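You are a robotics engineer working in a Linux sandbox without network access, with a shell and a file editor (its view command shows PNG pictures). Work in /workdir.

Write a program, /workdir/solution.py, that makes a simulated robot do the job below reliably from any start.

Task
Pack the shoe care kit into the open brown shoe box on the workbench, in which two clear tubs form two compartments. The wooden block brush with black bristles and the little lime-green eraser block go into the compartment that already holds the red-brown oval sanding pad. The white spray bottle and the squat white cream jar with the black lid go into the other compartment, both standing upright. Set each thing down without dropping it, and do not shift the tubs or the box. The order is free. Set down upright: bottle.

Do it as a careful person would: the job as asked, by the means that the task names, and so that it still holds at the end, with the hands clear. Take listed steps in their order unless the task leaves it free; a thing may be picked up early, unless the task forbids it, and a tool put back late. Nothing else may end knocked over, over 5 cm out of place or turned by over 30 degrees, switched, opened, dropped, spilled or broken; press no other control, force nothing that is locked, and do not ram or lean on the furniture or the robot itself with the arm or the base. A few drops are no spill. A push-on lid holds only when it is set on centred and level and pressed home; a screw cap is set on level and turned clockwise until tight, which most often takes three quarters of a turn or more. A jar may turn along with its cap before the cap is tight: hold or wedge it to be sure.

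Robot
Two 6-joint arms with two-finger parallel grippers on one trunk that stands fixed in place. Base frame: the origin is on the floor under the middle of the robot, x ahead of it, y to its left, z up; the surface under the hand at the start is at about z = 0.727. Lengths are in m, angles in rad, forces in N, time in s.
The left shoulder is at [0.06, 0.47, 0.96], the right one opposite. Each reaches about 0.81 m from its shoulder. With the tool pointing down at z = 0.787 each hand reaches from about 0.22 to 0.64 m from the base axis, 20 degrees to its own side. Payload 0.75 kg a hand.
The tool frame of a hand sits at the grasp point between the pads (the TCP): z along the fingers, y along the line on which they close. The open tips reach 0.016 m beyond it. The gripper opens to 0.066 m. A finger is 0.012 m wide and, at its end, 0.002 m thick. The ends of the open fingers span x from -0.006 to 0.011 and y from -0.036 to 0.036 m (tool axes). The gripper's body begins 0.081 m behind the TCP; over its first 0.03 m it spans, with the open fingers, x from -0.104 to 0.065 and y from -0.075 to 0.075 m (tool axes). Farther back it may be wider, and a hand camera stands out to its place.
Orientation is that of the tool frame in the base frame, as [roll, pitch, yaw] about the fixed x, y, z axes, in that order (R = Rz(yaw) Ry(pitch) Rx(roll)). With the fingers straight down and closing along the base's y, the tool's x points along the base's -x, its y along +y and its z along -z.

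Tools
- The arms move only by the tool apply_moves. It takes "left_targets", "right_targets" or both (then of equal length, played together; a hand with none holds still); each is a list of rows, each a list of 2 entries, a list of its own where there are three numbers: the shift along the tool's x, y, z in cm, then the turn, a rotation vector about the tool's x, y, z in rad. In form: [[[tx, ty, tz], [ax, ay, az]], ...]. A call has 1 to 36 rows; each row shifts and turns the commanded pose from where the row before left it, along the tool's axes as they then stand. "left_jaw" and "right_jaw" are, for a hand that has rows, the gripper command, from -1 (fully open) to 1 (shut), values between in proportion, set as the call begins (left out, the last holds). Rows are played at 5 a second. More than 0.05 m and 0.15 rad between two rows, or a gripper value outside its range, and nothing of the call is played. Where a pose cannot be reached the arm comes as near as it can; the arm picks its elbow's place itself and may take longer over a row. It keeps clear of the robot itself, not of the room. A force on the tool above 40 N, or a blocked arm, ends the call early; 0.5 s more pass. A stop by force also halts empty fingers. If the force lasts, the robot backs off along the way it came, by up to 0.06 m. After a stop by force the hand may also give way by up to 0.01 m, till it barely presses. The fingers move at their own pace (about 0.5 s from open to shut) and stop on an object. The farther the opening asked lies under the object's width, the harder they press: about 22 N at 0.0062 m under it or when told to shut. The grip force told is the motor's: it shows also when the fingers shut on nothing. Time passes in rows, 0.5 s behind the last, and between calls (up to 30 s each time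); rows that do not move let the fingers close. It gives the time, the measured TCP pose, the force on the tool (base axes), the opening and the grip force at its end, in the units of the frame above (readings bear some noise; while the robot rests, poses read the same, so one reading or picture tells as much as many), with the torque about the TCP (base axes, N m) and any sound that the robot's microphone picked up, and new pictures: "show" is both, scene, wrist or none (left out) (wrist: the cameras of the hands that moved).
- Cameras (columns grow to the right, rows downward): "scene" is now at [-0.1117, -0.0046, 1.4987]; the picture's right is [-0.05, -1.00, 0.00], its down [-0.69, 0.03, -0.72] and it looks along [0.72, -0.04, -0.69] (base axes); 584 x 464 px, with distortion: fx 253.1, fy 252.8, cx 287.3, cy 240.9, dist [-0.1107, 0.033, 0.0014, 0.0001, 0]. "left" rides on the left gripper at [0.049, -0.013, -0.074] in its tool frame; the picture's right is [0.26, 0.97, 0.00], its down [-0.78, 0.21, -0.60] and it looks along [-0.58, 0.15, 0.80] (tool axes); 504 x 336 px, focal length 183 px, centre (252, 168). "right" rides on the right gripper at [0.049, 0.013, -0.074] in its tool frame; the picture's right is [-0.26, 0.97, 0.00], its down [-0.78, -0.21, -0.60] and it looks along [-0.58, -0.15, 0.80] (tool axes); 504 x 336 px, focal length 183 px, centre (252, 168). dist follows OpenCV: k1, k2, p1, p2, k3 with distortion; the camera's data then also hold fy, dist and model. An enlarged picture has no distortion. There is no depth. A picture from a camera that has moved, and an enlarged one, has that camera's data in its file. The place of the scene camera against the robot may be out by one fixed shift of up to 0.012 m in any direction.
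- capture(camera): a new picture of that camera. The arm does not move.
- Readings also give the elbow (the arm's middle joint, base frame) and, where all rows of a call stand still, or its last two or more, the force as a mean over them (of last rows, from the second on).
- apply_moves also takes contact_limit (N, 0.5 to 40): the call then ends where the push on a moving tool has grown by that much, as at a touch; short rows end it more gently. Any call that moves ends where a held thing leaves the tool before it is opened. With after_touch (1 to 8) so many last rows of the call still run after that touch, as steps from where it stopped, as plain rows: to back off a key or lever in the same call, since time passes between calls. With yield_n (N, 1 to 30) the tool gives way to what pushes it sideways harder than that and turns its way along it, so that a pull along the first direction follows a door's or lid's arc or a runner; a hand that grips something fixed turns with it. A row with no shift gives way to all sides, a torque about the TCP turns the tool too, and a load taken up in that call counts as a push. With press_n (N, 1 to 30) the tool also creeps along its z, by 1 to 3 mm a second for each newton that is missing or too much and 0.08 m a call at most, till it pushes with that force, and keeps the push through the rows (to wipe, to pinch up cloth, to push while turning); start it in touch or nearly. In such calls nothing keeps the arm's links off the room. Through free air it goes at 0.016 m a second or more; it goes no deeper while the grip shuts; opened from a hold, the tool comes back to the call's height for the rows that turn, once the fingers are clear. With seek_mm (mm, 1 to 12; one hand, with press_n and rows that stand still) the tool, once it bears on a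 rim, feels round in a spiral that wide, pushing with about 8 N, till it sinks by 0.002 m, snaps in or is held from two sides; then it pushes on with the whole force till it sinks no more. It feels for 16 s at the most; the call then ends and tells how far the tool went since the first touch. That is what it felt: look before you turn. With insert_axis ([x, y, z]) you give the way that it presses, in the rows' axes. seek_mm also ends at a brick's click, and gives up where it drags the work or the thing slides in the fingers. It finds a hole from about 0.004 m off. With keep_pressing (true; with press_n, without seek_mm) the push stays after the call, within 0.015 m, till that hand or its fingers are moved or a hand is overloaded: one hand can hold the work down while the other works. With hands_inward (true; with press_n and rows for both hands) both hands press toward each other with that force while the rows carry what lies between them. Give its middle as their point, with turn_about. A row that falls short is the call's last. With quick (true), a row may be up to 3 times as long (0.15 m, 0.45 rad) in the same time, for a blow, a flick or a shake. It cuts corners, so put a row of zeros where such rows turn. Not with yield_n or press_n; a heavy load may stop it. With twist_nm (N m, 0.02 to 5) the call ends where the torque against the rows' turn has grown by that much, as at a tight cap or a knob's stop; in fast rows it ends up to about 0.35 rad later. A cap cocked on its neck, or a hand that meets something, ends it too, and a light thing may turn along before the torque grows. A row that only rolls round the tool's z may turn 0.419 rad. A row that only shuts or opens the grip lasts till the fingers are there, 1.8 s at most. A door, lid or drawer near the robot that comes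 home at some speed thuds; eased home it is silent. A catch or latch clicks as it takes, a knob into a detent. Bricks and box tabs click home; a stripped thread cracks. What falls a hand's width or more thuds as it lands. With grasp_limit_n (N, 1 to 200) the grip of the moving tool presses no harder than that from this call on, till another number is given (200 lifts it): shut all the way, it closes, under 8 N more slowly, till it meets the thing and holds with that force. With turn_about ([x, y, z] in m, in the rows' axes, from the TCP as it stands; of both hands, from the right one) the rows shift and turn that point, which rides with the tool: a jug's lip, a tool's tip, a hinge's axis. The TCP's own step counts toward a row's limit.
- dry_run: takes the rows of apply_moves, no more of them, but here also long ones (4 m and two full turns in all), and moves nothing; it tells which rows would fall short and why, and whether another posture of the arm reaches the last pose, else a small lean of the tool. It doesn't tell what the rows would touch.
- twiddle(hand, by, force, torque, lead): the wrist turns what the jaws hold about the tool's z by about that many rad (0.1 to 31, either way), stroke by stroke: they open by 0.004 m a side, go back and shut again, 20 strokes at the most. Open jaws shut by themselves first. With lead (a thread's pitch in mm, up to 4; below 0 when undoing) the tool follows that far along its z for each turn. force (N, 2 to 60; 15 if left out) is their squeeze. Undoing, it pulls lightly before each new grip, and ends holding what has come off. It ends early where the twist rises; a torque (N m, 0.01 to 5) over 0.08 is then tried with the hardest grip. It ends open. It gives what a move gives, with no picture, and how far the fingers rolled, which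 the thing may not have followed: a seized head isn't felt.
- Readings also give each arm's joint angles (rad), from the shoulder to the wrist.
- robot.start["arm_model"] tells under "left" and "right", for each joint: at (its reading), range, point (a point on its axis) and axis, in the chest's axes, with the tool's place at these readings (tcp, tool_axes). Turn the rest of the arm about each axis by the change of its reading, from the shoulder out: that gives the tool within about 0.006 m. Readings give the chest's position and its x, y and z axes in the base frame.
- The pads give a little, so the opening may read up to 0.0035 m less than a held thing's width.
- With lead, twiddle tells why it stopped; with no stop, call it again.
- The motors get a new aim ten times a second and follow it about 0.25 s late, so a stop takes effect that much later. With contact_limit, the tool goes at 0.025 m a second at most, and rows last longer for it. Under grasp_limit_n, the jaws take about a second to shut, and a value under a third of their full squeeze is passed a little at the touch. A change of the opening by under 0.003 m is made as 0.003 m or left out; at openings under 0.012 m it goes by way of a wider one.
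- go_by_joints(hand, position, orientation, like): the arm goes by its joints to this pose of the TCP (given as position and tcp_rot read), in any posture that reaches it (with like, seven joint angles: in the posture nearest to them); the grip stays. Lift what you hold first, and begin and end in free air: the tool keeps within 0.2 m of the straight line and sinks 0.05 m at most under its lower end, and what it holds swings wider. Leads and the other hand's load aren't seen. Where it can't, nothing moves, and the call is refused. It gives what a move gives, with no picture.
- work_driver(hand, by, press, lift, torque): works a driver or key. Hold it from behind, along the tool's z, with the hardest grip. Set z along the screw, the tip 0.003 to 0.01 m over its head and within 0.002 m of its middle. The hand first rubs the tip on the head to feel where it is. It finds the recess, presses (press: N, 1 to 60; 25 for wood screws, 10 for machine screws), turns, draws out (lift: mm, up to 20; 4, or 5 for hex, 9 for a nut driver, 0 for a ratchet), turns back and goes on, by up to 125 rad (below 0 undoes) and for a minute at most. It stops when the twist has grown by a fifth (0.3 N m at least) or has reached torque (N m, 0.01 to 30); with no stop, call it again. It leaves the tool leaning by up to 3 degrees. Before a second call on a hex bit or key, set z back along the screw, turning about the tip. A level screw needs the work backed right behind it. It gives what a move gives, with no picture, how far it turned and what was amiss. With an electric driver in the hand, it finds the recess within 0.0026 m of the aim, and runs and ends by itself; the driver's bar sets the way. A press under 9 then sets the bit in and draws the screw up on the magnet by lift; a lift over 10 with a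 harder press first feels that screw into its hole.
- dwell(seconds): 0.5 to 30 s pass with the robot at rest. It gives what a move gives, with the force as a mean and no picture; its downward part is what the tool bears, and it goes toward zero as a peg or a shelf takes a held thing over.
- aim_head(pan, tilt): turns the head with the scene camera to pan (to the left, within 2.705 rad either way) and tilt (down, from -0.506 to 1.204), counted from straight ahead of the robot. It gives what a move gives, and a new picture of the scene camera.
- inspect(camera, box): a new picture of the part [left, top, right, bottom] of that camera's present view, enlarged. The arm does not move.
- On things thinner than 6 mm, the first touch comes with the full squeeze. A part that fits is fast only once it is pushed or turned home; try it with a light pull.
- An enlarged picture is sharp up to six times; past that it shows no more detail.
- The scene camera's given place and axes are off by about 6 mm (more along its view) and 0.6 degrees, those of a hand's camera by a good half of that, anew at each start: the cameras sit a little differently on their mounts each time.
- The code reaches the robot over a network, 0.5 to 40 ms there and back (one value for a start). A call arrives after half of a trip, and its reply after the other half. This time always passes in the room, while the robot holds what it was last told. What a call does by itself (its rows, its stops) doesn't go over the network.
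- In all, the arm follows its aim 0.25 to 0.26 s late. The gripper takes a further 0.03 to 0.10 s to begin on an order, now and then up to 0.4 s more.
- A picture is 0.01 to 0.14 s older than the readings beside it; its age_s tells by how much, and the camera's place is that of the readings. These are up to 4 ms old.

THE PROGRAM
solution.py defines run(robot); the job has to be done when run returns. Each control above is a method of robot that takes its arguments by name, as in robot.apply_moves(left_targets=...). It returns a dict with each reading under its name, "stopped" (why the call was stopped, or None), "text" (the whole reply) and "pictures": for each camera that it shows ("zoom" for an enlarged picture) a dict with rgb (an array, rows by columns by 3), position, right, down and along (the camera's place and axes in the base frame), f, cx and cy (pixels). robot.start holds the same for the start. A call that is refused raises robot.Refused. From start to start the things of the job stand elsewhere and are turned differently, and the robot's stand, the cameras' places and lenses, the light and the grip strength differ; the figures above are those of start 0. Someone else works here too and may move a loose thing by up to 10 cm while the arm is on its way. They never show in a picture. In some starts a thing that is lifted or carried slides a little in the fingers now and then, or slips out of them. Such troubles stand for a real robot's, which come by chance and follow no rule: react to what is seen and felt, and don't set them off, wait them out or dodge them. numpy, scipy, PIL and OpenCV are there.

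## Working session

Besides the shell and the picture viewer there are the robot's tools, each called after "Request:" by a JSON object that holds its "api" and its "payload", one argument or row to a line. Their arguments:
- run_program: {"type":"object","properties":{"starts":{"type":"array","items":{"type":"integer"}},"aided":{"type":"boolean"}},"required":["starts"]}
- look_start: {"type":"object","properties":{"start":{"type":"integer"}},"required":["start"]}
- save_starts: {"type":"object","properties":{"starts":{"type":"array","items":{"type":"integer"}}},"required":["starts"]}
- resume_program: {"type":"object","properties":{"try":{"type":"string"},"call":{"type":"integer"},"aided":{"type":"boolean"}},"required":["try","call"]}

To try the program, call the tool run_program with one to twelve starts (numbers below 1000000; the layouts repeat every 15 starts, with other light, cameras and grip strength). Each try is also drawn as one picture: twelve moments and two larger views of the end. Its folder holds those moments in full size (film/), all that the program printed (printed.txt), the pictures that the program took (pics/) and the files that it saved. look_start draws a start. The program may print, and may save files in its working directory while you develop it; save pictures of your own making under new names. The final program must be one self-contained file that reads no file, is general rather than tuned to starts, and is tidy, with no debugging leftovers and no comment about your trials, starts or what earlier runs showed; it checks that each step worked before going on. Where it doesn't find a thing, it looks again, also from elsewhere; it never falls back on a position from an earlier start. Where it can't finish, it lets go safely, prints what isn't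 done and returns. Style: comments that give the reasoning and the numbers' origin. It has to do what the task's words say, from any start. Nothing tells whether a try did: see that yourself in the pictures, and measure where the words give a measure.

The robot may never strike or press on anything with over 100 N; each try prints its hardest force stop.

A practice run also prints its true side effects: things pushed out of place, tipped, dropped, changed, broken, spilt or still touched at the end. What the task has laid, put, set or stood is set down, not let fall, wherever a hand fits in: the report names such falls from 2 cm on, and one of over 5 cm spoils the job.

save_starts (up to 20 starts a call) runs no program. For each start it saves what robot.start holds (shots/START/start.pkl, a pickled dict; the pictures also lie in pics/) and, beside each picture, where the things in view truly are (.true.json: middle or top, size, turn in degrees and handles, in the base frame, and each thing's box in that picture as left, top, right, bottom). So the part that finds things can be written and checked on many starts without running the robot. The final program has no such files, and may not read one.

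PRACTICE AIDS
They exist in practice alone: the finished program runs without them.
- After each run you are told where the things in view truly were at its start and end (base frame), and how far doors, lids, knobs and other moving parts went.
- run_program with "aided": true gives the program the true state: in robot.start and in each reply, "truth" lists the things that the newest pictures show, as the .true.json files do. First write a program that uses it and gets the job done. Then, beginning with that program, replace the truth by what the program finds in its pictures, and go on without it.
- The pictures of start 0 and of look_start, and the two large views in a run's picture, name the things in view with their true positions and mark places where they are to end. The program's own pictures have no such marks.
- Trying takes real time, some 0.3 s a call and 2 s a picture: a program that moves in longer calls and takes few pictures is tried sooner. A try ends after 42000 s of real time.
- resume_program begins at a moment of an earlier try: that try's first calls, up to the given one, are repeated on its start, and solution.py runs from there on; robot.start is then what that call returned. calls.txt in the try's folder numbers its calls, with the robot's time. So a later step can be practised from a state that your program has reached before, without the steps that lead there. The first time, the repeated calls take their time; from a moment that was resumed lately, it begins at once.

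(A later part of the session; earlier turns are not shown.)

```bash
cd /workdir && ls -la . src dev runs && cat src/10_head.py src/20_vision.py
```

```text
.:
total 68
drwxr-xr-x  8 agent agent  4096 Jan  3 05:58 .
drwxr-xr-x 22 root  root   4096 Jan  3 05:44 ..
drwxr-xr-x  2 agent agent  4096 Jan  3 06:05 dev
drwxr-xr-x  2 agent agent  4096 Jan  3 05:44 pics
drwxr-xr-x 11 agent agent  4096 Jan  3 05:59 runs
drwxr-xr-x 22 agent agent  4096 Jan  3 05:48 shots
-rw-r--r--  1 agent agent 36291 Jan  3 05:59 solution.py
drwxr-xr-x  2 agent agent  4096 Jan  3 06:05 src
drwxr-xr-x  3 agent agent  4096 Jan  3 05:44 start0

dev:
total 32
drwxr-xr-x 2 agent agent 4096 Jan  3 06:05 .
drwxr-xr-x 8 agent agent 4096 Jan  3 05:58 ..
-rw-r--r-- 1 agent agent 2956 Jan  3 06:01 lib.py
-rw-r--r-- 1 agent agent  705 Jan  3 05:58 logtail.py
-rw-r--r-- 1 agent agent  647 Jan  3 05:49 mont.py
-rw-r--r-- 1 agent agent 1903 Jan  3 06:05 plantest.py
-rw-r--r-- 1 agent agent 3748 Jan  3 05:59 test_job.py
-rw-r--r-- 1 agent agent 2927 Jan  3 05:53 vis.py

runs:
total 44
drwxr-xr-x 11 agent agent 4096 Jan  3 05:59 .
drwxr-xr-x  8 agent agent 4096 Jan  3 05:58 ..
drwxr-xr-x  4 agent agent 4096 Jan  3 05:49 002_start0
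drwxr-xr-x  4 agent agent 4096 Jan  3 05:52 003_start0
drwxr-xr-x  4 agent agent 4096 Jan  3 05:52 003_start1
drwxr-xr-x  4 agent agent 4096 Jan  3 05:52 003_start12
drwxr-xr-x  4 agent agent 4096 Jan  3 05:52 003_start14
drwxr-xr-x  4 agent agent 4096 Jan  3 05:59 004_start0
drwxr-xr-x  4 agent agent 4096 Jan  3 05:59 004_start14
drwxr-xr-x  4 agent agent 4096 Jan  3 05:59 004_start9
drwxr-xr-x  4 agent agent 4096 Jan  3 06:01 005_start0

src:
total 72
drwxr-xr-x 2 agent agent  4096 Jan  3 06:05 .
drwxr-xr-x 8 agent agent  4096 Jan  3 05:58 ..
-rw-r--r-- 1 agent agent  4570 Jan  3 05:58 10_head.py
-rw-r--r-- 1 agent agent 12461 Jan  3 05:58 20_vision.py
-rw-r--r-- 1 agent agent  8993 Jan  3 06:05 30_things.py
-rw-r--r-- 1 agent agent 14807 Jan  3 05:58 40_arm.py
-rw-r--r-- 1 agent agent  8296 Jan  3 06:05 50_plan.py
"""Pack the shoe care kit into the two tubs of the shoe box.

1. The head camera finds the box and the four things. The box, of known size and standing on the
   bench, fixes the "bench frame": the base frame but for the head camera's small sideways error.
2. Each hand looks at the box from several sides. That gives the errors of its joint readings and
   of its camera's mount, so that the fingers can be steered to a millimetre or two.
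3. For each thing a hand, a grasp and a place in the tub are chosen that keep the gripper clear.
   The hand camera finds the thing again before the grasp, in the grip and after setting it down.
"""
import itertools
from dataclasses import dataclass

import cv2
import numpy as np
from numpy.linalg import inv, norm
from scipy.spatial.transform import Rotation

# Lengths are in metres. The sizes of the box, the kit and the gripper are those of the parts
# themselves; where anything stands comes from the pictures.
BENCH = 0.727  # height of the bench, from the robot's description
UP = np.array([0.0, 0.0, 1.0])

# The box's frame lies in the middle of its foot, y along its length, the pad's tub at -y.
BOX_HALF = np.array([0.0955, 0.1505])
BOX_HEIGHT = 0.107
BOX_WALL = 0.003


@dataclass(frozen=True)
class Tub:
    y: float  # of its middle, where two tubs stand side by side in the box
    rim: tuple  # half sizes over the lip
    mouth: tuple  # half sizes inside, under the lip
    floor: tuple  # half sizes of the floor
    height: float  # of the rim over the bench
    rest: float  # height over the bench at which things come to stand


PAD_TUB = Tub(-0.07, (0.0835, 0.0595), (0.075, 0.050), (0.068, 0.042), 0.066, 0.012)
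FREE_TUB = Tub(0.07, (0.0845, 0.0627), (0.078, 0.055), (0.071, 0.047), 0.062, 0.008)
TUB_CORNER = 0.02  # radius
PAD_HALF = (0.043, 0.033)


class Trouble(Exception):
    """A step did not work out."""


# ---------------------------------------------------------------------------------- geometry
# A pose is a 4 x 4 matrix. An outline is an array of short strokes (n, 2, 3) that run
# anticlockwise round a shape as the camera sees it.

def pose(position=(0, 0, 0), turn=(0, 0, 0)):
    """The pose with this position and this rotation vector or matrix."""
    turn = np.asarray(turn, float)
    result = np.eye(4)
    result[:3, :3] = turn if turn.ndim == 2 else cv2.Rodrigues(turn)[0]
    result[:3, 3] = position
    return result


def on_bench(x, y, yaw=0.0):
    return pose((x, y, BENCH), UP * yaw)


def turn_about(point, turn):
    return pose(point, turn) @ pose(-np.asarray(point))


def shifted(frame, shift):
    return pose(shift) @ frame


def apply(frame, points):
    return np.asarray(points) @ frame[:3, :3].T + frame[:3, 3]


def turn_of(frame):
    return Rotation.from_matrix(frame[:3, :3]).as_rotvec()


def heading(vector):
    return np.arctan2(vector[1], vector[0])


def wrap(angle):
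    return (angle + np.pi) % (2 * np.pi) - np.pi


def grid(*axes):
    return np.stack(np.meshgrid(*axes, indexing="ij"), -1).reshape(-1, len(axes))


def steps(half, step):
    """Values from -half to half, zero among them."""
    count = round(half / step)
    return np.arange(-count, count + 1) * step


def oblong(half, z, corner=0.0):
    """Points anticlockwise round a rectangle with rounded corners."""
    points = []
    for quarter, signs in enumerate(((1, 1), (-1, 1), (-1, -1), (1, -1))):
        x, y = (np.asarray(half) - corner) * signs
        for angle in (quarter + np.linspace(0, 1, 13 if corner else 1)) * np.pi / 2:
            points.append((x + corner * np.cos(angle), y + corner * np.sin(angle), z))
    return np.array(points)


def ring(radius, z):
    return oblong((radius, radius), z, radius)


def strokes(points, count, closed=True):
    """An outline of evenly spaced strokes along a polygon."""
    points = np.vstack([points, points[:1]]) if closed else np.asarray(points)
    way = np.r_[0, np.cumsum(norm(np.diff(points, axis=0), axis=1))]
    at = (np.arange(count)[:, None] + (0.5, 0.51)) * way[-1] / count
    return np.stack([np.interp(at, way, axis) for axis in points.T], -1)


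def silhouette(points, eye, count):
    """The outline of the convex body round these points as it shows from the eye."""
    along = points.mean(0) - eye
    along /= norm(along)
    right = np.cross(along, np.eye(3)[np.argmin(abs(along))])
    rays = (points - eye) @ np.c_[right, np.cross(right, along), along]
    hull = cv2.convexHull((rays[:, :2] / rays[:, 2:]).astype(np.float32), returnPoints=False)
    return strokes(points[hull[:, 0]], count)


# ---------------------------------------------------------------------------------- pictures

# Weights of red, green and blue under which a shape is brighter than what lies round it.
CARD = (1.0, 0.0, -0.3)
WHITE = (0.0, 0.3, 0.7)
RED = (1.0, -1.0, 0.0)
WOOD = (1.0, 0.0, -0.8)
LIME = (0.0, 1.0, -0.9)
BLACK = (-0.3, -0.4, -0.3)
ANY = None  # for a shape that may be brighter or darker


def camera_pose(picture):
    axes = np.c_[picture["right"], picture["down"], picture["along"]]
    return pose(picture["position"], Rotation.from_matrix(axes).as_matrix())


def sample(image, pixels):
    flat = pixels.reshape(len(pixels), -1, 2).astype(np.float32)
    values = cv2.remap(image, flat, None, cv2.INTER_LINEAR, borderMode=cv2.BORDER_REPLICATE)
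    return values.reshape(pixels.shape[:-1] + image.shape[2:])


class View:
    """A picture without distortion, and the pose of its camera."""

    def __init__(self, picture, frame):
        self.rgb = picture["rgb"]
        self.pose = frame
        self.f = picture["f"]
        self.centre = np.array([picture["cx"], picture["cy"]]) - 0.5  # from pixel corners to middles
        self.hidden = np.zeros(self.rgb.shape[:2], np.uint8)  # where the hand's own fingers are
        # The root evens out the grain between the dark bench and the bright box.
        self.tone = cv2.GaussianBlur(np.sqrt(self.rgb.astype(np.float32) + 8), (0, 0), 0.7)
        # A step in tone that counts as half an edge: well over the steps in the calmest quarter.
        self.grain = 0.06 + 4 * np.percentile(abs(np.diff(self.tone[..., 1])), 25)

    def layer(self, weights):
        return self.tone if weights is ANY else self.tone @ np.float32(weights)

    def pixels(self, local):
        """Where points of the camera's frame show."""
        return self.f * local[..., :2] / np.maximum(local[..., 2:], 1e-3) + self.centre

    def project(self, points):
        return self.pixels(apply(inv(self.pose), points))

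    def on_level(self, pixels, z):
        """The points at height z that show at these pixels."""
        rays = np.c_[(pixels - self.centre) / self.f, np.ones(len(pixels))] @ self.pose[:3, :3].T
        return self.pose[:3, 3] + rays * (z - self.pose[2, 3]) / np.minimum(rays[:, 2:], -1e-3)

    def shows(self, pixels):
        inside = ((pixels > 3) & (pixels < np.array(self.hidden.shape[::-1]) - 4)).all(-1)
        return inside & (sample(self.hidden, pixels) == 0)

    def trace(self, outline):
        """For an outline in the camera's frame: its pixels, inward normals and visibility."""
        at = self.pixels(outline[..., 0, :])
        along = self.pixels(outline[..., 1, :]) - at
        along /= norm(along, axis=-1, keepdims=True) + 1e-9
        return at, along[..., ::-1] * (1, -1), self.shows(at) & (outline[..., 0, 2] > 0.01)

    def tints(self):
        """log(red / green) and log(green / blue), free of the cast: most of the room is grey."""
        logs = np.log(cv2.GaussianBlur(self.rgb.astype(np.float32), (0, 0), 0.8) + 12)
        tints = -np.diff(logs, axis=2)
        return np.moveaxis(tints - np.clip(np.median(tints, (0, 1)), -0.15, 0.15), 2, 0)

    def patches(self, mask, z):
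        """(pose on the bench, length, width) of each patch of the mask, taken to lie at height z."""
        found = []
        for contour in cv2.findContours(np.uint8(mask), cv2.RETR_EXTERNAL, cv2.CHAIN_APPROX_NONE)[0]:
            if cv2.contourArea(contour) >= 12:
                flat = self.on_level(contour[:, 0], z)[:, :2].astype(np.float32)
                (x, y), (a, b), angle = cv2.minAreaRect(flat)
                found.append((on_bench(x, y, np.radians(angle + 90 * (a < b))), max(a, b), min(a, b)))
        return found

    def edge_scores(self, weights, outlines, span):
        """How well each of many outlines lies on edges, give or take span pixels (0 to 1)."""
        image = cv2.GaussianBlur(self.layer(weights), (0, 0), span / 2)
        scores = []
        for batch in np.array_split(outlines, len(outlines) // 2000 + 1):
            at, normal, seen = self.trace(batch)
            across, along = (contrast(sample(image, at + span * way) - sample(image, at - span * way), weights)
                             for way in (normal, normal[..., ::-1] * (-1, 1)))
            edge = np.maximum(across - abs(along), 0)
            scores.append((seen * edge / (edge + 3 * self.grain)).sum(1) / visible_count(seen))
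        return np.concatenate(scores)

    def nearest_edges(self, weights, at, normal, reach):
        """How far along each normal the likeliest edge lies, and how sure it is (0 to 1)."""
        ticks = steps(reach + 1, 0.5)
        spots = at[:, None] + normal[:, None] * ticks[:, None]
        aside = (normal[:, ::-1] * (-1.5, 1.5))[:, None]
        image = self.layer(weights)
        profile = sum(sample(image, spots + k * aside) for k in (-1, 0, 1)) / 3
        edge = np.maximum(contrast(profile[:, 2:] - profile[:, :-2], weights), 0)
        ticks, before, middle, after = ticks[2:-2], edge[:, :-2], edge[:, 1:-1], edge[:, 2:]
        peak = (middle > before) & (middle >= after)
        likely = peak * middle / (middle + 3 * self.grain) * np.exp(-0.5 * (ticks / reach) ** 2)
        best = np.arange(len(at)), likely.argmax(1)
        a, b, c = before[best], middle[best], after[best]
        apex = 0.25 * np.clip((c - a) / np.maximum(2 * b - a - c, 1e-6), -1, 1)  # of a parabola
        return ticks[best[1]] + apex, peak[best] * b ** 2 / (b ** 2 + self.grain ** 2)


def contrast(step, weights):
    return np.sqrt((step ** 2).mean(-1)) if weights is ANY else step


def visible_count(seen):
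    """What a score is divided by. An outline that is mostly out of sight must not score high."""
    return np.maximum(seen.sum(-1), 0.5 * seen.shape[-1])


def fit_edges(layers, model, spread, start=None, reaches=(5, 3, 2, 1.5)):
    """Adjust numbers x until the outlines model(x) lie on edges in the pictures.

    layers holds (view, colour weights) for each outline, which is given in that camera's frame.
    spread tells how far from zero each number is likely to be; the search narrows through reaches
    (pixels). Returns x and the share of each outline that ends within a pixel or so of an edge.
    """
    spread = np.asarray(spread, float)
    x = np.zeros(len(spread)) if start is None else np.array(start, float)

    def pixels(numbers):
        return np.vstack([view.pixels(outline[:, 0]) for (view, _), outline in zip(layers, model(numbers))])

    for reach in reaches:
        parts = []
        for (view, weights), outline in zip(layers, model(x)):
            at, normal, seen = view.trace(outline)
            parts.append((at, normal, seen, *view.nearest_edges(weights, at, normal, reach)))
        at, normal, seen, offset, sure = (np.concatenate(column) for column in zip(*parts))
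        slopes = np.stack([((pixels(x + 1e-3 * d) - at) * normal).sum(1) * 1e3 for d in np.diag(spread)], 1)
        step = np.zeros(len(x))
        for scale in (reach, reach / 2, reach / 3, reach / 3):  # stray edges count less and less
            weighted = slopes.T * (seen * sure / (1 + ((offset - slopes @ step) / scale) ** 2) ** 2)
            step = np.linalg.solve(weighted @ slopes + np.eye(len(x)), weighted @ offset - x / spread)
        x += step * spread
    hits = seen * sure / (1 + ((offset - slopes @ step) / (0.7 * reach)) ** 4)
    cuts = np.cumsum([len(part[0]) for part in parts])[:-1]
    return x, np.array([h.sum() / visible_count(s) for h, s in zip(np.split(hits, cuts), np.split(seen, cuts))])


def best_apart(points, scores, distance, count):
    """The best-scoring points, no two of them nearer than distance."""
    chosen, scores = [], scores.copy()
    while len(chosen) < count and scores.max() > 0:
        chosen.append(points[scores.argmax()])
        scores[norm(points - chosen[-1], axis=1) < distance] = 0
    return chosen


# ---------------------------------------------------------------------------------- the box

def box_outline(eye):
    """The box's rim and the two upright edges that bound it as seen from the eye."""
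    corners = oblong(BOX_HALF, BOX_HEIGHT)
    facing = [np.cross(corners[(i + 1) % 4] - corners[i], eye - corners[i])[2] < 0 for i in range(4)]
    parts = [strokes(corners, 140)]
    for i, corner in enumerate(corners):
        if facing[i] != facing[i - 1]:
            ends = [corner, corner * (1, 1, 0.2)]  # the foot is lost in shadow
            parts.append(strokes(ends if facing[i] else ends[::-1], 12, closed=False))
    return np.vstack(parts)


def behind_walls(points, eye):
    """Which points (box frame) the box's walls hide from the eye, with 2 mm to spare."""
    hidden = np.zeros(points.shape[:-1], bool)
    for axis, side in itertools.product((0, 1), (-1, 1)):
        share = (side * BOX_HALF[axis] - points[..., axis]) / (eye[axis] - points[..., axis] + 1e-9)
        hit = points + share[..., None] * (eye - points)
        hidden |= ((share > 0) & (share < 1) & (hit[..., 2] < BOX_HEIGHT + 0.002)
                   & (abs(hit[..., 1 - axis]) < BOX_HALF[1 - axis] + 0.002))
    return hidden


def tub_outline(tub, eye):
    outline = strokes(oblong(tub.rim, tub.height, TUB_CORNER + 0.005), 70)
    return outline[~behind_walls(outline[:, 0] + (0, tub.y, 0), eye)]


class Box:
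    """Where the box and its tubs stand."""

    def __init__(self, frame, view):
        self.pose = frame
        eye = apply(inv(frame), view.pose[:3, 3])
        self.tubs = {tub: self._fit_tub(tub, view, eye) for tub in (PAD_TUB, FREE_TUB)}

    def _fit_tub(self, tub, view, eye):
        def frame(x):
            return self.pose @ pose((x[0], tub.y + x[1], 0), UP * x[2])

        outline, to_camera = tub_outline(tub, eye), inv(view.pose)
        tries = grid(steps(0.008, 0.002), steps(0.014, 0.002), [0])  # the tubs' play in the box
        scores = view.edge_scores(WHITE, np.array([apply(to_camera @ frame(x), outline) for x in tries]), 2)
        x, _ = fit_edges([(view, WHITE)], lambda x: [apply(to_camera @ frame(x), outline)],
                         (0.01, 0.01, 0.05), tries[scores.argmax()], (3, 2, 1.5))
        return frame(x)

    def outlines(self, camera):
        """(colour weights, outline) of box, tubs and pad as they show from a camera's place."""
        eye = apply(inv(self.pose), camera)
        pad = strokes(oblong(PAD_HALF, PAD_TUB.rest, 0.03), 40)
        pad = pad[~behind_walls(pad[:, 0] + (0, PAD_TUB.y, 0), eye)]
        parts = [(CARD, apply(self.pose, box_outline(eye))), (RED, apply(self.tubs[PAD_TUB], pad))]
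        parts += [(WHITE, apply(frame, tub_outline(tub, eye))) for tub, frame in self.tubs.items()]
        return [part for part in parts if len(part[1]) >= 8]


def spot_box(view):
    """The box's rough pose: the rim that fits best round a red-brown patch. None if there is none."""
    red, yellow = view.tints()
    best, best_score = None, 0.3
    rim = strokes(oblong(BOX_HALF, BOX_HEIGHT), 60)
    shifts = grid(steps(0.04, 0.004), steps(0.04, 0.004), [0])  # the near wall hides part of the pad
    for patch, length, width in view.patches((red > 0.4) & (yellow < 0.6 * red), BENCH + PAD_TUB.rest):
        if not (0.03 < length < 0.11 and width > 0.012):
            continue
        for yaw in np.radians(np.arange(0, 360, 3)):
            frame = on_bench(*patch[:2, 3], yaw) @ pose((0, -PAD_TUB.y, 0))
            outlines = apply(inv(view.pose), apply(frame, rim) + shifts[:, None, None])
            scores = view.edge_scores(CARD, outlines, 2)
            if scores.max() > best_score:
                best, best_score = shifted(frame, shifts[scores.argmax()]), scores.max()
    return best


def fit_box(view, guess, camera_free):
    """Fit the box in a head view. Returns its pose, the correction of the camera and the quality.

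    The box's size and the bench's height tell the camera's errors in tilt and height.
    """
    def frames(x):
        return guess @ pose((x[0], x[1], 0), UP * x[2]), shifted(turn_about(view.pose[:3, 3], x[3:6]), UP * x[6])

    def model(x):
        box, correction = frames(x)
        return [apply(inv(correction @ view.pose) @ box, outline)]

    outline = box_outline(apply(inv(guess), view.pose[:3, 3]))
    spread = [0.03, 0.03, 0.1] + [0.01 if camera_free else 1e-5] * 4  # 0.6 degrees and 1 cm, as described
    x, quality = fit_edges([(view, CARD)], model, spread, reaches=(10, 6, 3, 2, 1.5))
    return *frames(x), quality[0]
```

```bash
cd /workdir && cat src/30_things.py src/40_arm.py
```

```text
# ---------------------------------------------------------------------------------- the kit
# A thing's frame lies in the middle of its foot, z up as it should stand, x along its length.

def prism_distance(points, half, low, high, corner=0.0):
    """Distance of points from an upright prism with rounded corners; negative inside."""
    side = plan_distance(points, half, corner)
    end = np.maximum(low - points[..., 2], points[..., 2] - high)
    return np.hypot(np.maximum(side, 0), np.maximum(end, 0)) + np.minimum(np.maximum(side, end), 0)


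def plan_distance(points, half, corner=0.0):
    """The same for a rectangle, seen from above."""
    x, y = abs(points[..., 0]) - half[0] + corner, abs(points[..., 1]) - half[1] + corner
    return np.hypot(np.maximum(x, 0), np.maximum(y, 0)) + np.minimum(np.maximum(x, y), 0) - corner


def turned(*profile):
    """Points of a round body with this (radius, height) profile."""
    return np.vstack([ring(radius, z) for radius, z in profile])


class Thing:
    """Shape and looks of a part of the kit, and how it may be gripped and stowed."""

    name: str
    tub: Tub
    width: float  # between the fingers
    solids: tuple  # (half sizes, foot, top, corner radius) of the prisms that it fills
    pinches: tuple  # (x, z, cost) of the places that the fingertips may take
    spots: np.ndarray  # (x, y) in its tub where it may stand
    round = False
    tilt_cost = 0.0  # per square rad, for meeting the tub's floor askew

    def outlines(self, eye):
        """(colour weights, outline) of its parts as they show from a point of its own frame."""
        raise NotImplementedError

    def guesses(self, view, middle, radius, level):
        """Poses within a square round middle, standing at this level, that are worth a fit."""
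        raise NotImplementedError

    @property
    def height(self):
        return self.solids[-1][2]

    @property
    def points(self):
        return np.vstack([strokes(oblong(half, z, corner), 16)[:, 0] if self.round else oblong(half, z)
                          for half, low, high, corner in self.solids[:1] for z in (low, high)])

    def distance(self, frame, points):
        local = apply(inv(frame), points)
        return np.min([prism_distance(local, *solid) for solid in self.solids], 0)

    def fit(self, view, frame, spread, about=None, box=None):
        """Refine a pose in a view by shifts and turns of the given spread along the axes of about.

        Returns the pose and the share of its outlines that lies on edges.
        """
        about = frame if about is None else about
        parts = self.outlines(apply(inv(frame), view.pose[:3, 3]))
        if box is not None:
            eye = apply(inv(box.pose), view.pose[:3, 3])
            shown = [~behind_walls(apply(inv(box.pose) @ frame, outline[:, 0]), eye) for _, outline in parts]
            if np.concatenate(shown).mean() < 0.4:
                return frame, 0.0
            parts = [(weights, outline[keep]) for (weights, outline), keep in zip(parts, shown) if keep.sum() > 3]
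        to_camera, rest = inv(view.pose), inv(about) @ frame

        def moved(x):
            return about @ pose(x[:3], x[3:]) @ rest

        # The outlines are true to about 0.7 mm, which is more than a pixel from close by.
        fine = max(1.5, 0.001 * view.f / norm(apply(to_camera @ frame, UP * self.height * 0.7)))
        x, quality = fit_edges([(view, weights) for weights, _ in parts],
                               lambda x: [apply(to_camera @ moved(x), outline) for _, outline in parts],
                               spread, reaches=fine * np.array([3.5, 2, 1.3, 1]))
        return moved(x), quality.mean()

    def find(self, view, middle, radius, level=BENCH, box=None):
        """The best (pose, quality) round middle; (None, 0) if nothing there looks like it."""
        spread = (0.01, 0.01, 0.0007, 0.003, 0.003, 1e-4 if self.round else 0.2)
        fits = [self.fit(view, guess, spread, box=box) for guess in self.guesses(view, middle, radius, level)]
        return max(fits, key=lambda fit: fit[1], default=(None, 0.0))


class RoundThing(Thing):
    """Black and white, and grey under glare: told by its edges alone."""

    round = True

    def guesses(self, view, middle, radius, level):
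        tile, step = 0.051, 0.003  # within a tile the outlines hardly change their shape
        shifts = grid(steps(0.024, step), steps(0.024, step), [0])
        places, scores = [], []
        for centre in grid(*[steps(radius, tile)] * 2, [level]) + (*middle[:2], 0):
            local = apply(inv(view.pose), centre + UP * self.height * 0.7)
            if local[2] < 0.02 or not view.shows(view.project(centre + shifts + UP * self.height * 0.7)).any():
                continue
            span = np.clip(step * view.f / local[2], 1.5, 6)
            parts = [view.edge_scores(weights, apply(inv(view.pose), outline[::2] + (centre + shifts)[:, None, None]), span)
                     for weights, outline in self.outlines(view.pose[:3, 3] - centre)]
            places.append(centre + shifts)
            scores.append(np.mean(parts, 0))
        if not places:
            return []
        return [pose(place) for place in best_apart(np.vstack(places), np.concatenate(scores), 0.007, 5)]


class Block(Thing):
    """Told by its colour and size."""

    def coloured(self, red, yellow):
        raise NotImplementedError

    def guesses(self, view, middle, radius, level):
        length = 2 * self.solids[0][0][0]
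        return [shifted(patch, UP * (level - BENCH)) @ pose((side * max(length - long, 0) / 2, 0, 0))
                for patch, long, wide in view.patches(self.coloured(*view.tints()), level + self.height - 0.004)
                if abs(patch[:2, 3] - middle[:2]).max() < radius + length / 4
                and 0.45 * length < long < 1.25 * length + 0.01 and 0.5 * self.width < wide < self.width + 0.025
                for side in (-1, 0, 1)]  # either end may be out of sight


class Jar(RoundThing):
    name, tub, width, tilt_cost = "cream jar", FREE_TUB, 0.06, 40.0
    solids = (((0.03, 0.03), 0, 0.045, 0.03),)
    pinches = ((0, 0.022, 0), (0, 0.027, 0.1))  # under the lid, which stands out a little
    spots = grid((-0.033, 0.027, 0.030, 0.033), steps(0.009, 0.003))

    def outlines(self, eye):
        lid = silhouette(turned((0.0297, 0.034), (0.0297, 0.0435), (0.029, 0.045)), eye, 60)
        label = silhouette(turned((0.029, 0.007), (0.029, 0.034)), eye, 60)
        under = lid[:, 0, 2] < 0.035  # where the lid borders on the white body
        top = strokes(ring(0.029, 0.045), 60)
        parts = [(ANY, lid[~under]), (BLACK, lid[under]), (ANY, label[label[:, 0, 2] < 0.03]),
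                 (WHITE, top[top[:, 0, :2] @ eye[:2] > 0.029 ** 2])]
        return [part for part in parts if len(part[1]) >= 8]


class Bottle(RoundThing):
    name, tub, width, tilt_cost = "spray bottle", FREE_TUB, 0.049, 100.0
    solids = (((0.0245, 0.0245), 0, 0.118, 0.0245), ((0.0135, 0.0135), 0.118, 0.166, 0.0135))
    pinches = ((0, 0.088, 0),)  # on the straight of the body, with the button 12 mm short of the rail
    spots = grid((-0.039, -0.036, -0.033, 0.037), steps(0.012, 0.004))

    def outlines(self, eye):
        body = silhouette(turned((0.022, 0), (0.0245, 0.004), (0.0245, 0.103), (0.0235, 0.110), (0.0205, 0.117),
                                 (0.0135, 0.124)), eye, 100)
        collar = silhouette(turned((0.0133, 0.125), (0.0133, 0.139)), eye, 40)
        return [(ANY, body[body[:, 0, 2] < 0.09]), (ANY, body[body[:, 0, 2] >= 0.09]),
                (BLACK, collar[collar[:, 0, 2] < 0.135])] if norm(eye[:2]) > 0.035 else [(ANY, body), (BLACK, collar)]


class Brush(Block):
    name, tub, width, tilt_cost = "brush", PAD_TUB, 0.036, 25.0
    solids = (((0.0495, 0.018), 0, 0.034, 0.003),)
    pinches = ((0, 0.02, 0), (0.01, 0.02, 0.05), (0.02, 0.02, 0.2))  # over the whole 12 mm of the wood
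    spots = grid(steps(0.012, 0.006), steps(0.015, 0.005))

    def coloured(self, red, yellow):
        return (red > 0.2) & (yellow > 0.4) & (yellow > red) & (red + yellow > 0.78)

    def outlines(self, eye):
        wood = np.vstack([oblong((0.0492, 0.0177), z, 0.004) for z in (0.023, 0.033)])
        return [(WOOD, strokes(oblong((0.0487, 0.0172), 0.0337, 0.004), 70)), (WOOD, silhouette(wood, eye, 50))]


class Eraser(Block):
    name, tub, width, tilt_cost = "eraser", PAD_TUB, 0.012, 3.0
    solids = (((0.017, 0.006), 0, 0.009, 0.001),)
    pinches = ((0, 0.001, 0),)
    spots = grid(steps(0.04, 0.01), (-0.027, -0.022, 0.022, 0.027))

    def coloured(self, red, yellow):
        return (red < 0.08) & (red > -0.45) & (yellow > 0.55)

    def outlines(self, eye):
        body = np.vstack([oblong((0.0166, 0.0056), z, 0.002) for z in (0.0015, 0.0085)])
        return [(LIME, silhouette(body, eye, 50))]


# Low things first: the gripper has to come down beside whatever is in the box already.
KIT = (Jar(), Eraser(), Brush(), Bottle())


# ---------------------------------------------------------------------------------- the arms

DOWN = pose(turn=np.diag([-1.0, 1.0, -1.0]))  # fingers straight down, closing along the base's y
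OPEN = 0.066  # the gripper's full opening
TIP = 0.016  # the fingertips beyond the TCP
JOINTS = (0, 1, 3, 4, 5, 6)  # the third of the seven readings is no joint on this arm
# About two thirds of the angle by which friction holds each joint back from its command.
FRICTION = np.array([1.5, 10.0, 4.0, 1.5, 3.0, 3.0]) * 1e-3

# Likely sizes of an arm's unknowns: the zeros of its six joints, the sag of shoulder and elbow
# (rad per m of lever), turn and shift of its camera, turn and shift of the bench frame.
ZEROS, SAG, CAMERA_TURN, CAMERA_SHIFT, BENCH_TURN, BENCH_SHIFT = (
    slice(0, 6), slice(6, 8), slice(8, 11), slice(11, 14), slice(14, 17), slice(17, 20))
ERROR_SPREAD = np.repeat([0.015, 0.05, 0.02, 0.006, 0.004, 0.006, 0.012, 0.004], [3, 3, 2, 3, 3, 3, 2, 1])


def tool_pose(position, azimuth, lean=0.0, roll=0.0):
    """Fingers down, then leaning so that they point ahead along the azimuth, or aside by roll."""
    return pose(position, UP * azimuth) @ pose(turn=(roll, 0, 0)) @ pose(turn=(0, -lean, 0)) @ DOWN


def finger_sections(gap):
    """Cross-sections (finger, section, corner, xyz) of the two wedge-shaped fingers."""
    sections = ((TIP, -0.003, 0.008, 0.000, 0.002), (-0.024, -0.017, 0.015, 0.004, 0.022),
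                (-0.040, -0.022, 0.023, 0.005, 0.025), (-0.075, -0.024, 0.023, 0.008, 0.025))
    finger = np.array([[(x0, y0, z), (x1, y0, z), (x1, y1, z), (x0, y1, z)] for z, x0, x1, y0, y1 in sections])
    finger[..., 1] += gap / 2
    return np.array([finger, finger * (1, -1, 1)])


def finger_outline():
    """The open fingers as the hand camera sees them: near outer edge, tip and far inner edge."""
    near, far = np.array([0.0076, OPEN / 2, 0.0162]), np.array([-0.0022, OPEN / 2, 0.0170])
    edges = [((near + (0.0051, 0.0161, -0.03), near), 20), ((near, far), 8),
             ((far, far + (-0.0146, 0.004, -0.04)), 20)]
    finger = np.vstack([strokes(ends, count, closed=False) for ends, count in edges])
    return np.vstack([finger, finger[:, ::-1] * (1, -1, 1)])


class Link:
    """Passes calls to the robot and keeps the newest readings."""

    def __init__(self, robot):
        self.robot = robot
        self.readings = dict(robot.start)

    def call(self, name, **arguments):
        try:
            reply = getattr(self.robot, name)(**arguments)
        except self.robot.Refused as refusal:
            raise Trouble(f"{name} was refused: {refusal}") from refusal
        self.readings.update(reply)
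        return reply


class Arm:
    """One arm, steered in the bench frame through a model of the errors of its readings."""

    def __init__(self, link, name):
        self.link, self.name = link, name
        self.side = 1 if name == "left" else -1
        start = link.readings
        model = start["arm_model"][name]
        chest = pose(start["chest position"], np.transpose(start["chest axes"]))
        self._at = np.take(model["at"], JOINTS)
        self._points = apply(chest, np.take(model["point"], JOINTS, 0))
        self._axes = np.take(model["axis"], JOINTS, 0) @ chest[:3, :3].T
        self._tool = chest @ pose(model["tcp"], Rotation.from_matrix(model["tool_axes"]).as_matrix().T)
        self.upper_arm, self.forearm, self.hand_length = norm(
            np.diff([*self._points[[1, 2, 4]], self._tool[:3, 3]], axis=0), axis=1)
        self.reach = self.upper_arm + self.forearm - 0.007  # the elbow must stay a little bent
        self._mount = inv(self._read()) @ camera_pose(start["pictures"][name])
        self.errors = np.zeros(len(ERROR_SPREAD))
        self.calibrated = False
        self.command = self._read()  # the pose that the robot was last told, as far as known
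        self.trim = np.zeros(6)  # what the joints must be told beyond their goal, learnt on the way
        self.drag = np.zeros(6)  # the way each joint last moved, -1 to 1

    # --- readings and kinematics

    def _read(self):
        readings = self.link.readings
        turn = Rotation.from_euler("xyz", readings[self.name + "_tcp_rot"]).as_matrix()
        return pose(readings[self.name + "_position"], turn)

    def _chain(self, angles):
        """The tool's pose, and a point and the direction of each joint's axis."""
        frame, points, axes = np.eye(4), [], []
        for point, axis, angle in zip(self._points, self._axes, angles - self._at):
            points.append(apply(frame, point))
            axes.append(frame[:3, :3] @ axis)
            frame = frame @ turn_about(point, axis * angle)
        return frame @ self._tool, np.array(points), np.array(axes)

    def _solve(self, goal, angles):
        """The joint angles near these that give the goal, by damped Newton steps."""
        for _ in range(12):
            tool, points, axes = self._chain(angles)
            miss = np.r_[goal[:3, 3] - tool[:3, 3], turn_of(goal @ inv(tool))]
            if norm(miss) < 2e-5:
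                break
            slopes = np.c_[np.cross(axes, tool[:3, 3] - points), axes]
            step = np.linalg.solve(slopes @ slopes.T + 1e-5 * np.eye(6), slopes @ miss)
            angles = angles + step * min(1, 0.2 / abs(step).max())
            angles[2] = max(angles[2], 0.3)  # the elbow is straight at 0.2
        return angles

    def _levers(self, angles):
        """How far the wrist hangs out from shoulder and elbow."""
        points = self._chain(angles)[1]
        return norm(points[4, :2] - points[1:3, :2], axis=1)

    @staticmethod
    def _offsets(errors, levers):
        return errors[ZEROS] + np.r_[0, errors[SAG] * levers, 0, 0, 0]

    def _to_bench(self, errors):
        return shifted(turn_about(self._tool[:3, 3], errors[BENCH_TURN]), errors[BENCH_SHIFT])

    def _true_tool(self, angles, levers, errors):
        return self._to_bench(errors) @ self._chain(angles + self._offsets(errors, levers))[0]

    def _camera_mount(self, errors):
        return shifted(self._mount, errors[CAMERA_SHIFT]) @ pose(turn=errors[CAMERA_TURN])

    @property
    def angles(self):
        """The joint readings, made finer with the tool's pose, which is told to more digits."""
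        return self._solve(self._read(), np.take(self.link.readings[self.name + "_joint angles"], JOINTS))

    @property
    def pose(self):
        angles = self.angles
        return self._true_tool(angles, self._levers(angles), self.errors)

    @property
    def gap(self):
        return self.link.readings[self.name + "_finger_gap"]

    @property
    def shoulder(self):
        return apply(self._to_bench(self.errors), self._points[1])

    def wrist_and_elbow(self, tools):
        """Where wrist and elbow are for each of these tool poses."""
        wrist = tools[:, :3, 3] - self.hand_length * tools[:, :3, 2]
        distance = norm(wrist - self.shoulder, axis=1, keepdims=True)
        out = (wrist - self.shoulder) / distance
        up = UP - out * out[:, 2:]
        along = (distance ** 2 + self.upper_arm ** 2 - self.forearm ** 2) / (2 * distance)
        rise = np.sqrt(np.maximum(self.upper_arm ** 2 - along ** 2, 0))
        return wrist, self.shoulder + along * out + rise * up / norm(up, axis=1, keepdims=True)

    def reaches(self, tools):
        """Which tool poses the arm can take: its wrist bends 126 and rolls 175 degrees at most."""
        wrist, elbow = self.wrist_and_elbow(tools)
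        out = wrist - self.shoulder
        bend = ((wrist - elbow) * tools[:, :3, 2]).sum(1) / self.forearm
        roll = wrap(heading(tools[:, :2, 1].T) - np.pi / 2 - heading(out.T))
        return (norm(out, axis=1) <= self.reach) & (bend > np.cos(np.radians(118))) & (abs(roll) < np.radians(155))

    def within_reach(self, tool):
        """The pose, drawn level toward the shoulder as far as the arm's length asks."""
        out = tool[:3, 3] - self.hand_length * tool[:3, 2] - self.shoulder
        allowed = np.sqrt(max((self.reach + 0.003) ** 2 - out[2] ** 2, 0))
        return shifted(tool, out * (1, 1, 0) * min(allowed / norm(out[:2]) - 1, 0))

    # --- moving

    def _numbers(self, tool):
        """Position, tilt and azimuth. The azimuth counts so that no way crosses the wrist's stop."""
        outward = heading(tool[:3, 3] - self.hand_length * tool[:3, 2] - self.shoulder)
        azimuth = outward + wrap(heading(tool[:, 1]) - np.pi / 2 - outward)
        return np.r_[tool[:3, 3], turn_of(pose(turn=-UP * azimuth) @ tool @ DOWN), azimuth]

    def way(self, corners, stride):
        """Poses along straight lines through these poses, at most stride metres apart."""
        poses = []
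        for a, b in itertools.pairwise(map(self._numbers, corners)):
            # The hand's outermost parts lie about a quarter of a metre from the TCP.
            count = int(max(norm(b[:3] - a[:3]), 0.25 * norm(b[3:] - a[3:])) / stride) + 1
            for x in np.linspace(a, b, count + 1)[1:]:
                poses.append(self.within_reach(pose(x[:3], UP * x[6]) @ pose(turn=x[3:6]) @ DOWN))
        return poses

    def _play(self, commands, **options):
        """Send the robot through these commanded poses and let it come to rest."""
        rows = []
        for command in commands:
            step = inv(self.command) @ command
            count = int(max(norm(step[:3, 3]) / 0.049, norm(turn_of(step)) / 0.149)) + 1  # a row's limits
            shares = [pose(step[:3, 3] * k, turn_of(step) * k) for k in np.linspace(0, 1, count + 1)]
            rows += [[(100 * (inv(a) @ b)[:3, 3]).tolist(), turn_of(inv(a) @ b).tolist()]
                     for a, b in itertools.pairwise(shares)]
            self.command = command
        rows += [[[0, 0, 0], [0, 0, 0]]] * 2
        for first in range(0, len(rows), 36):
            reply = self.link.call("apply_moves", **{self.name + "_targets": rows[first:first + 36]}, **options)
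            if reply["stopped"]:
                self.command, self.trim, self.drag = self._read(), np.zeros(6), np.zeros(6)
                raise Trouble(f"the {self.name} arm was stopped: {reply['stopped']}")

    def _readings_for(self, tool, angles):
        offsets = self._offsets(self.errors, self._levers(angles))
        return self._solve(inv(self._to_bench(self.errors)) @ tool, angles + offsets) - offsets

    def move(self, *goals, stride=0.03):
        """Move from where the tool is through the goals, by stride metres a row (five a second).

        The joints are told as much beyond their goal as they lag behind their command now, with
        the share of friction turned round for those that change direction.
        """
        angles = self.angles
        lag = self._solve(self.command, angles) - angles - FRICTION * self.drag
        commands = []
        for tool in self.way([self.pose, *goals], stride):
            before, angles = angles, self._readings_for(tool, angles)
            self.drag = np.clip(self.drag + (angles - before) / 0.002, -1, 1)
            commands.append(self._chain(angles + lag + FRICTION * self.drag)[0])
        self._play(commands)

    def settle(self, goal, tolerance=0.0012, tries=4):
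        """Correct until the fingertips are at the goal. Returns how far off they stay."""
        for left in range(tries, -1, -1):
            miss = norm(apply(goal, UP * TIP) - apply(self.pose, UP * TIP))
            if miss < tolerance or not left:
                return miss
            self.move(goal)

    def set_gap(self, gap):
        self._play([self.command] * 2, **{self.name + "_jaw": float(np.clip(1 - 2 * gap / OPEN, -1, 1))})

    # --- the hand camera

    def look(self):
        picture = self.link.call("capture", camera=self.name)["pictures"][self.name]
        mount = self._camera_mount(self.errors)
        view = View(picture, self.pose @ mount)
        for finger in finger_sections(self.gap):
            for pair in itertools.pairwise(finger):
                corners = view.pixels(apply(inv(mount), np.vstack(pair)))
                cv2.fillConvexPoly(view.hidden, cv2.convexHull(np.int32(corners.round())), 1)
        spare = 7 if self.calibrated else 21  # pixels; the mount's error moves the fingers by up to 10
        view.hidden = cv2.dilate(view.hidden, np.ones((spare, spare), np.uint8))
        return view

    def calibrate(self, shots, box):
        """Find the arm's errors from (view, joint readings) of the box, taken with open fingers.

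        Returns the share of the outlines that then lies on edges.
        """
        levers = [self._levers(angles) for _, angles in shots]
        parts = [box.outlines(view.pose[:3, 3]) for view, _ in shots]
        layers = [(view, weights) for (view, _), outlines in zip(shots, parts) for weights, _ in outlines]

        def box_model(errors):
            mount = self._camera_mount(errors)
            cameras = [inv(self._true_tool(angles, lever, errors) @ mount) for (_, angles), lever in zip(shots, levers)]
            return [apply(camera, outline) for camera, outlines in zip(cameras, parts) for _, outline in outlines]

        def finger_model(errors):
            return [apply(inv(self._camera_mount(errors)), fingers)]

        # In the mean of the pictures the room blurs away and the fingers stay.
        first = shots[0][0]
        mean = View({"rgb": np.mean([view.rgb for view, _ in shots], 0), "f": first.f,
                     "cx": first.centre[0] + 0.5, "cy": first.centre[1] + 0.5}, None)
        fingers = finger_outline()
        tries = np.zeros((13 ** 3, len(ERROR_SPREAD)))
        tries[:, CAMERA_SHIFT] = grid(*[steps(0.009, 0.0015)] * 3)
        scores = mean.edge_scores(BLACK, np.array([finger_model(x)[0] for x in tries]), 3)
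        tries[:] = fit_edges([(mean, BLACK)], finger_model, ERROR_SPREAD, tries[scores.argmax()])[0]

        # The wrist's zeros may be out by several degrees while the TCP is out by millimetres only:
        # try them in steps, each with the zeros of the first three joints that keep the TCP put.
        tool, points, axes = self._chain(self._at)
        slopes = np.cross(axes, tool[:3, 3] - points)
        tries[:, 3:6] = np.radians(grid(*[steps(7.8, 1.3)] * 3))
        tries[:, :3] = -tries[:, 3:6] @ slopes[3:] @ inv(slopes[:3])
        outlines = zip(*([outline[::2] for outline in box_model(x)] for x in tries))
        scores = sum(view.edge_scores(weights, np.array(many), 4) for (view, weights), many in zip(layers, outlines))
        fits = [fit_edges(layers + [(mean, BLACK)], lambda x: box_model(x) + finger_model(x), ERROR_SPREAD,
                          start, (8, 5, 3, 2, 1.5)) for start in best_apart(tries, scores, 0.04, 4)]
        self.errors, quality = max(fits, key=lambda fit: fit[1].mean())
        return quality.mean()
```

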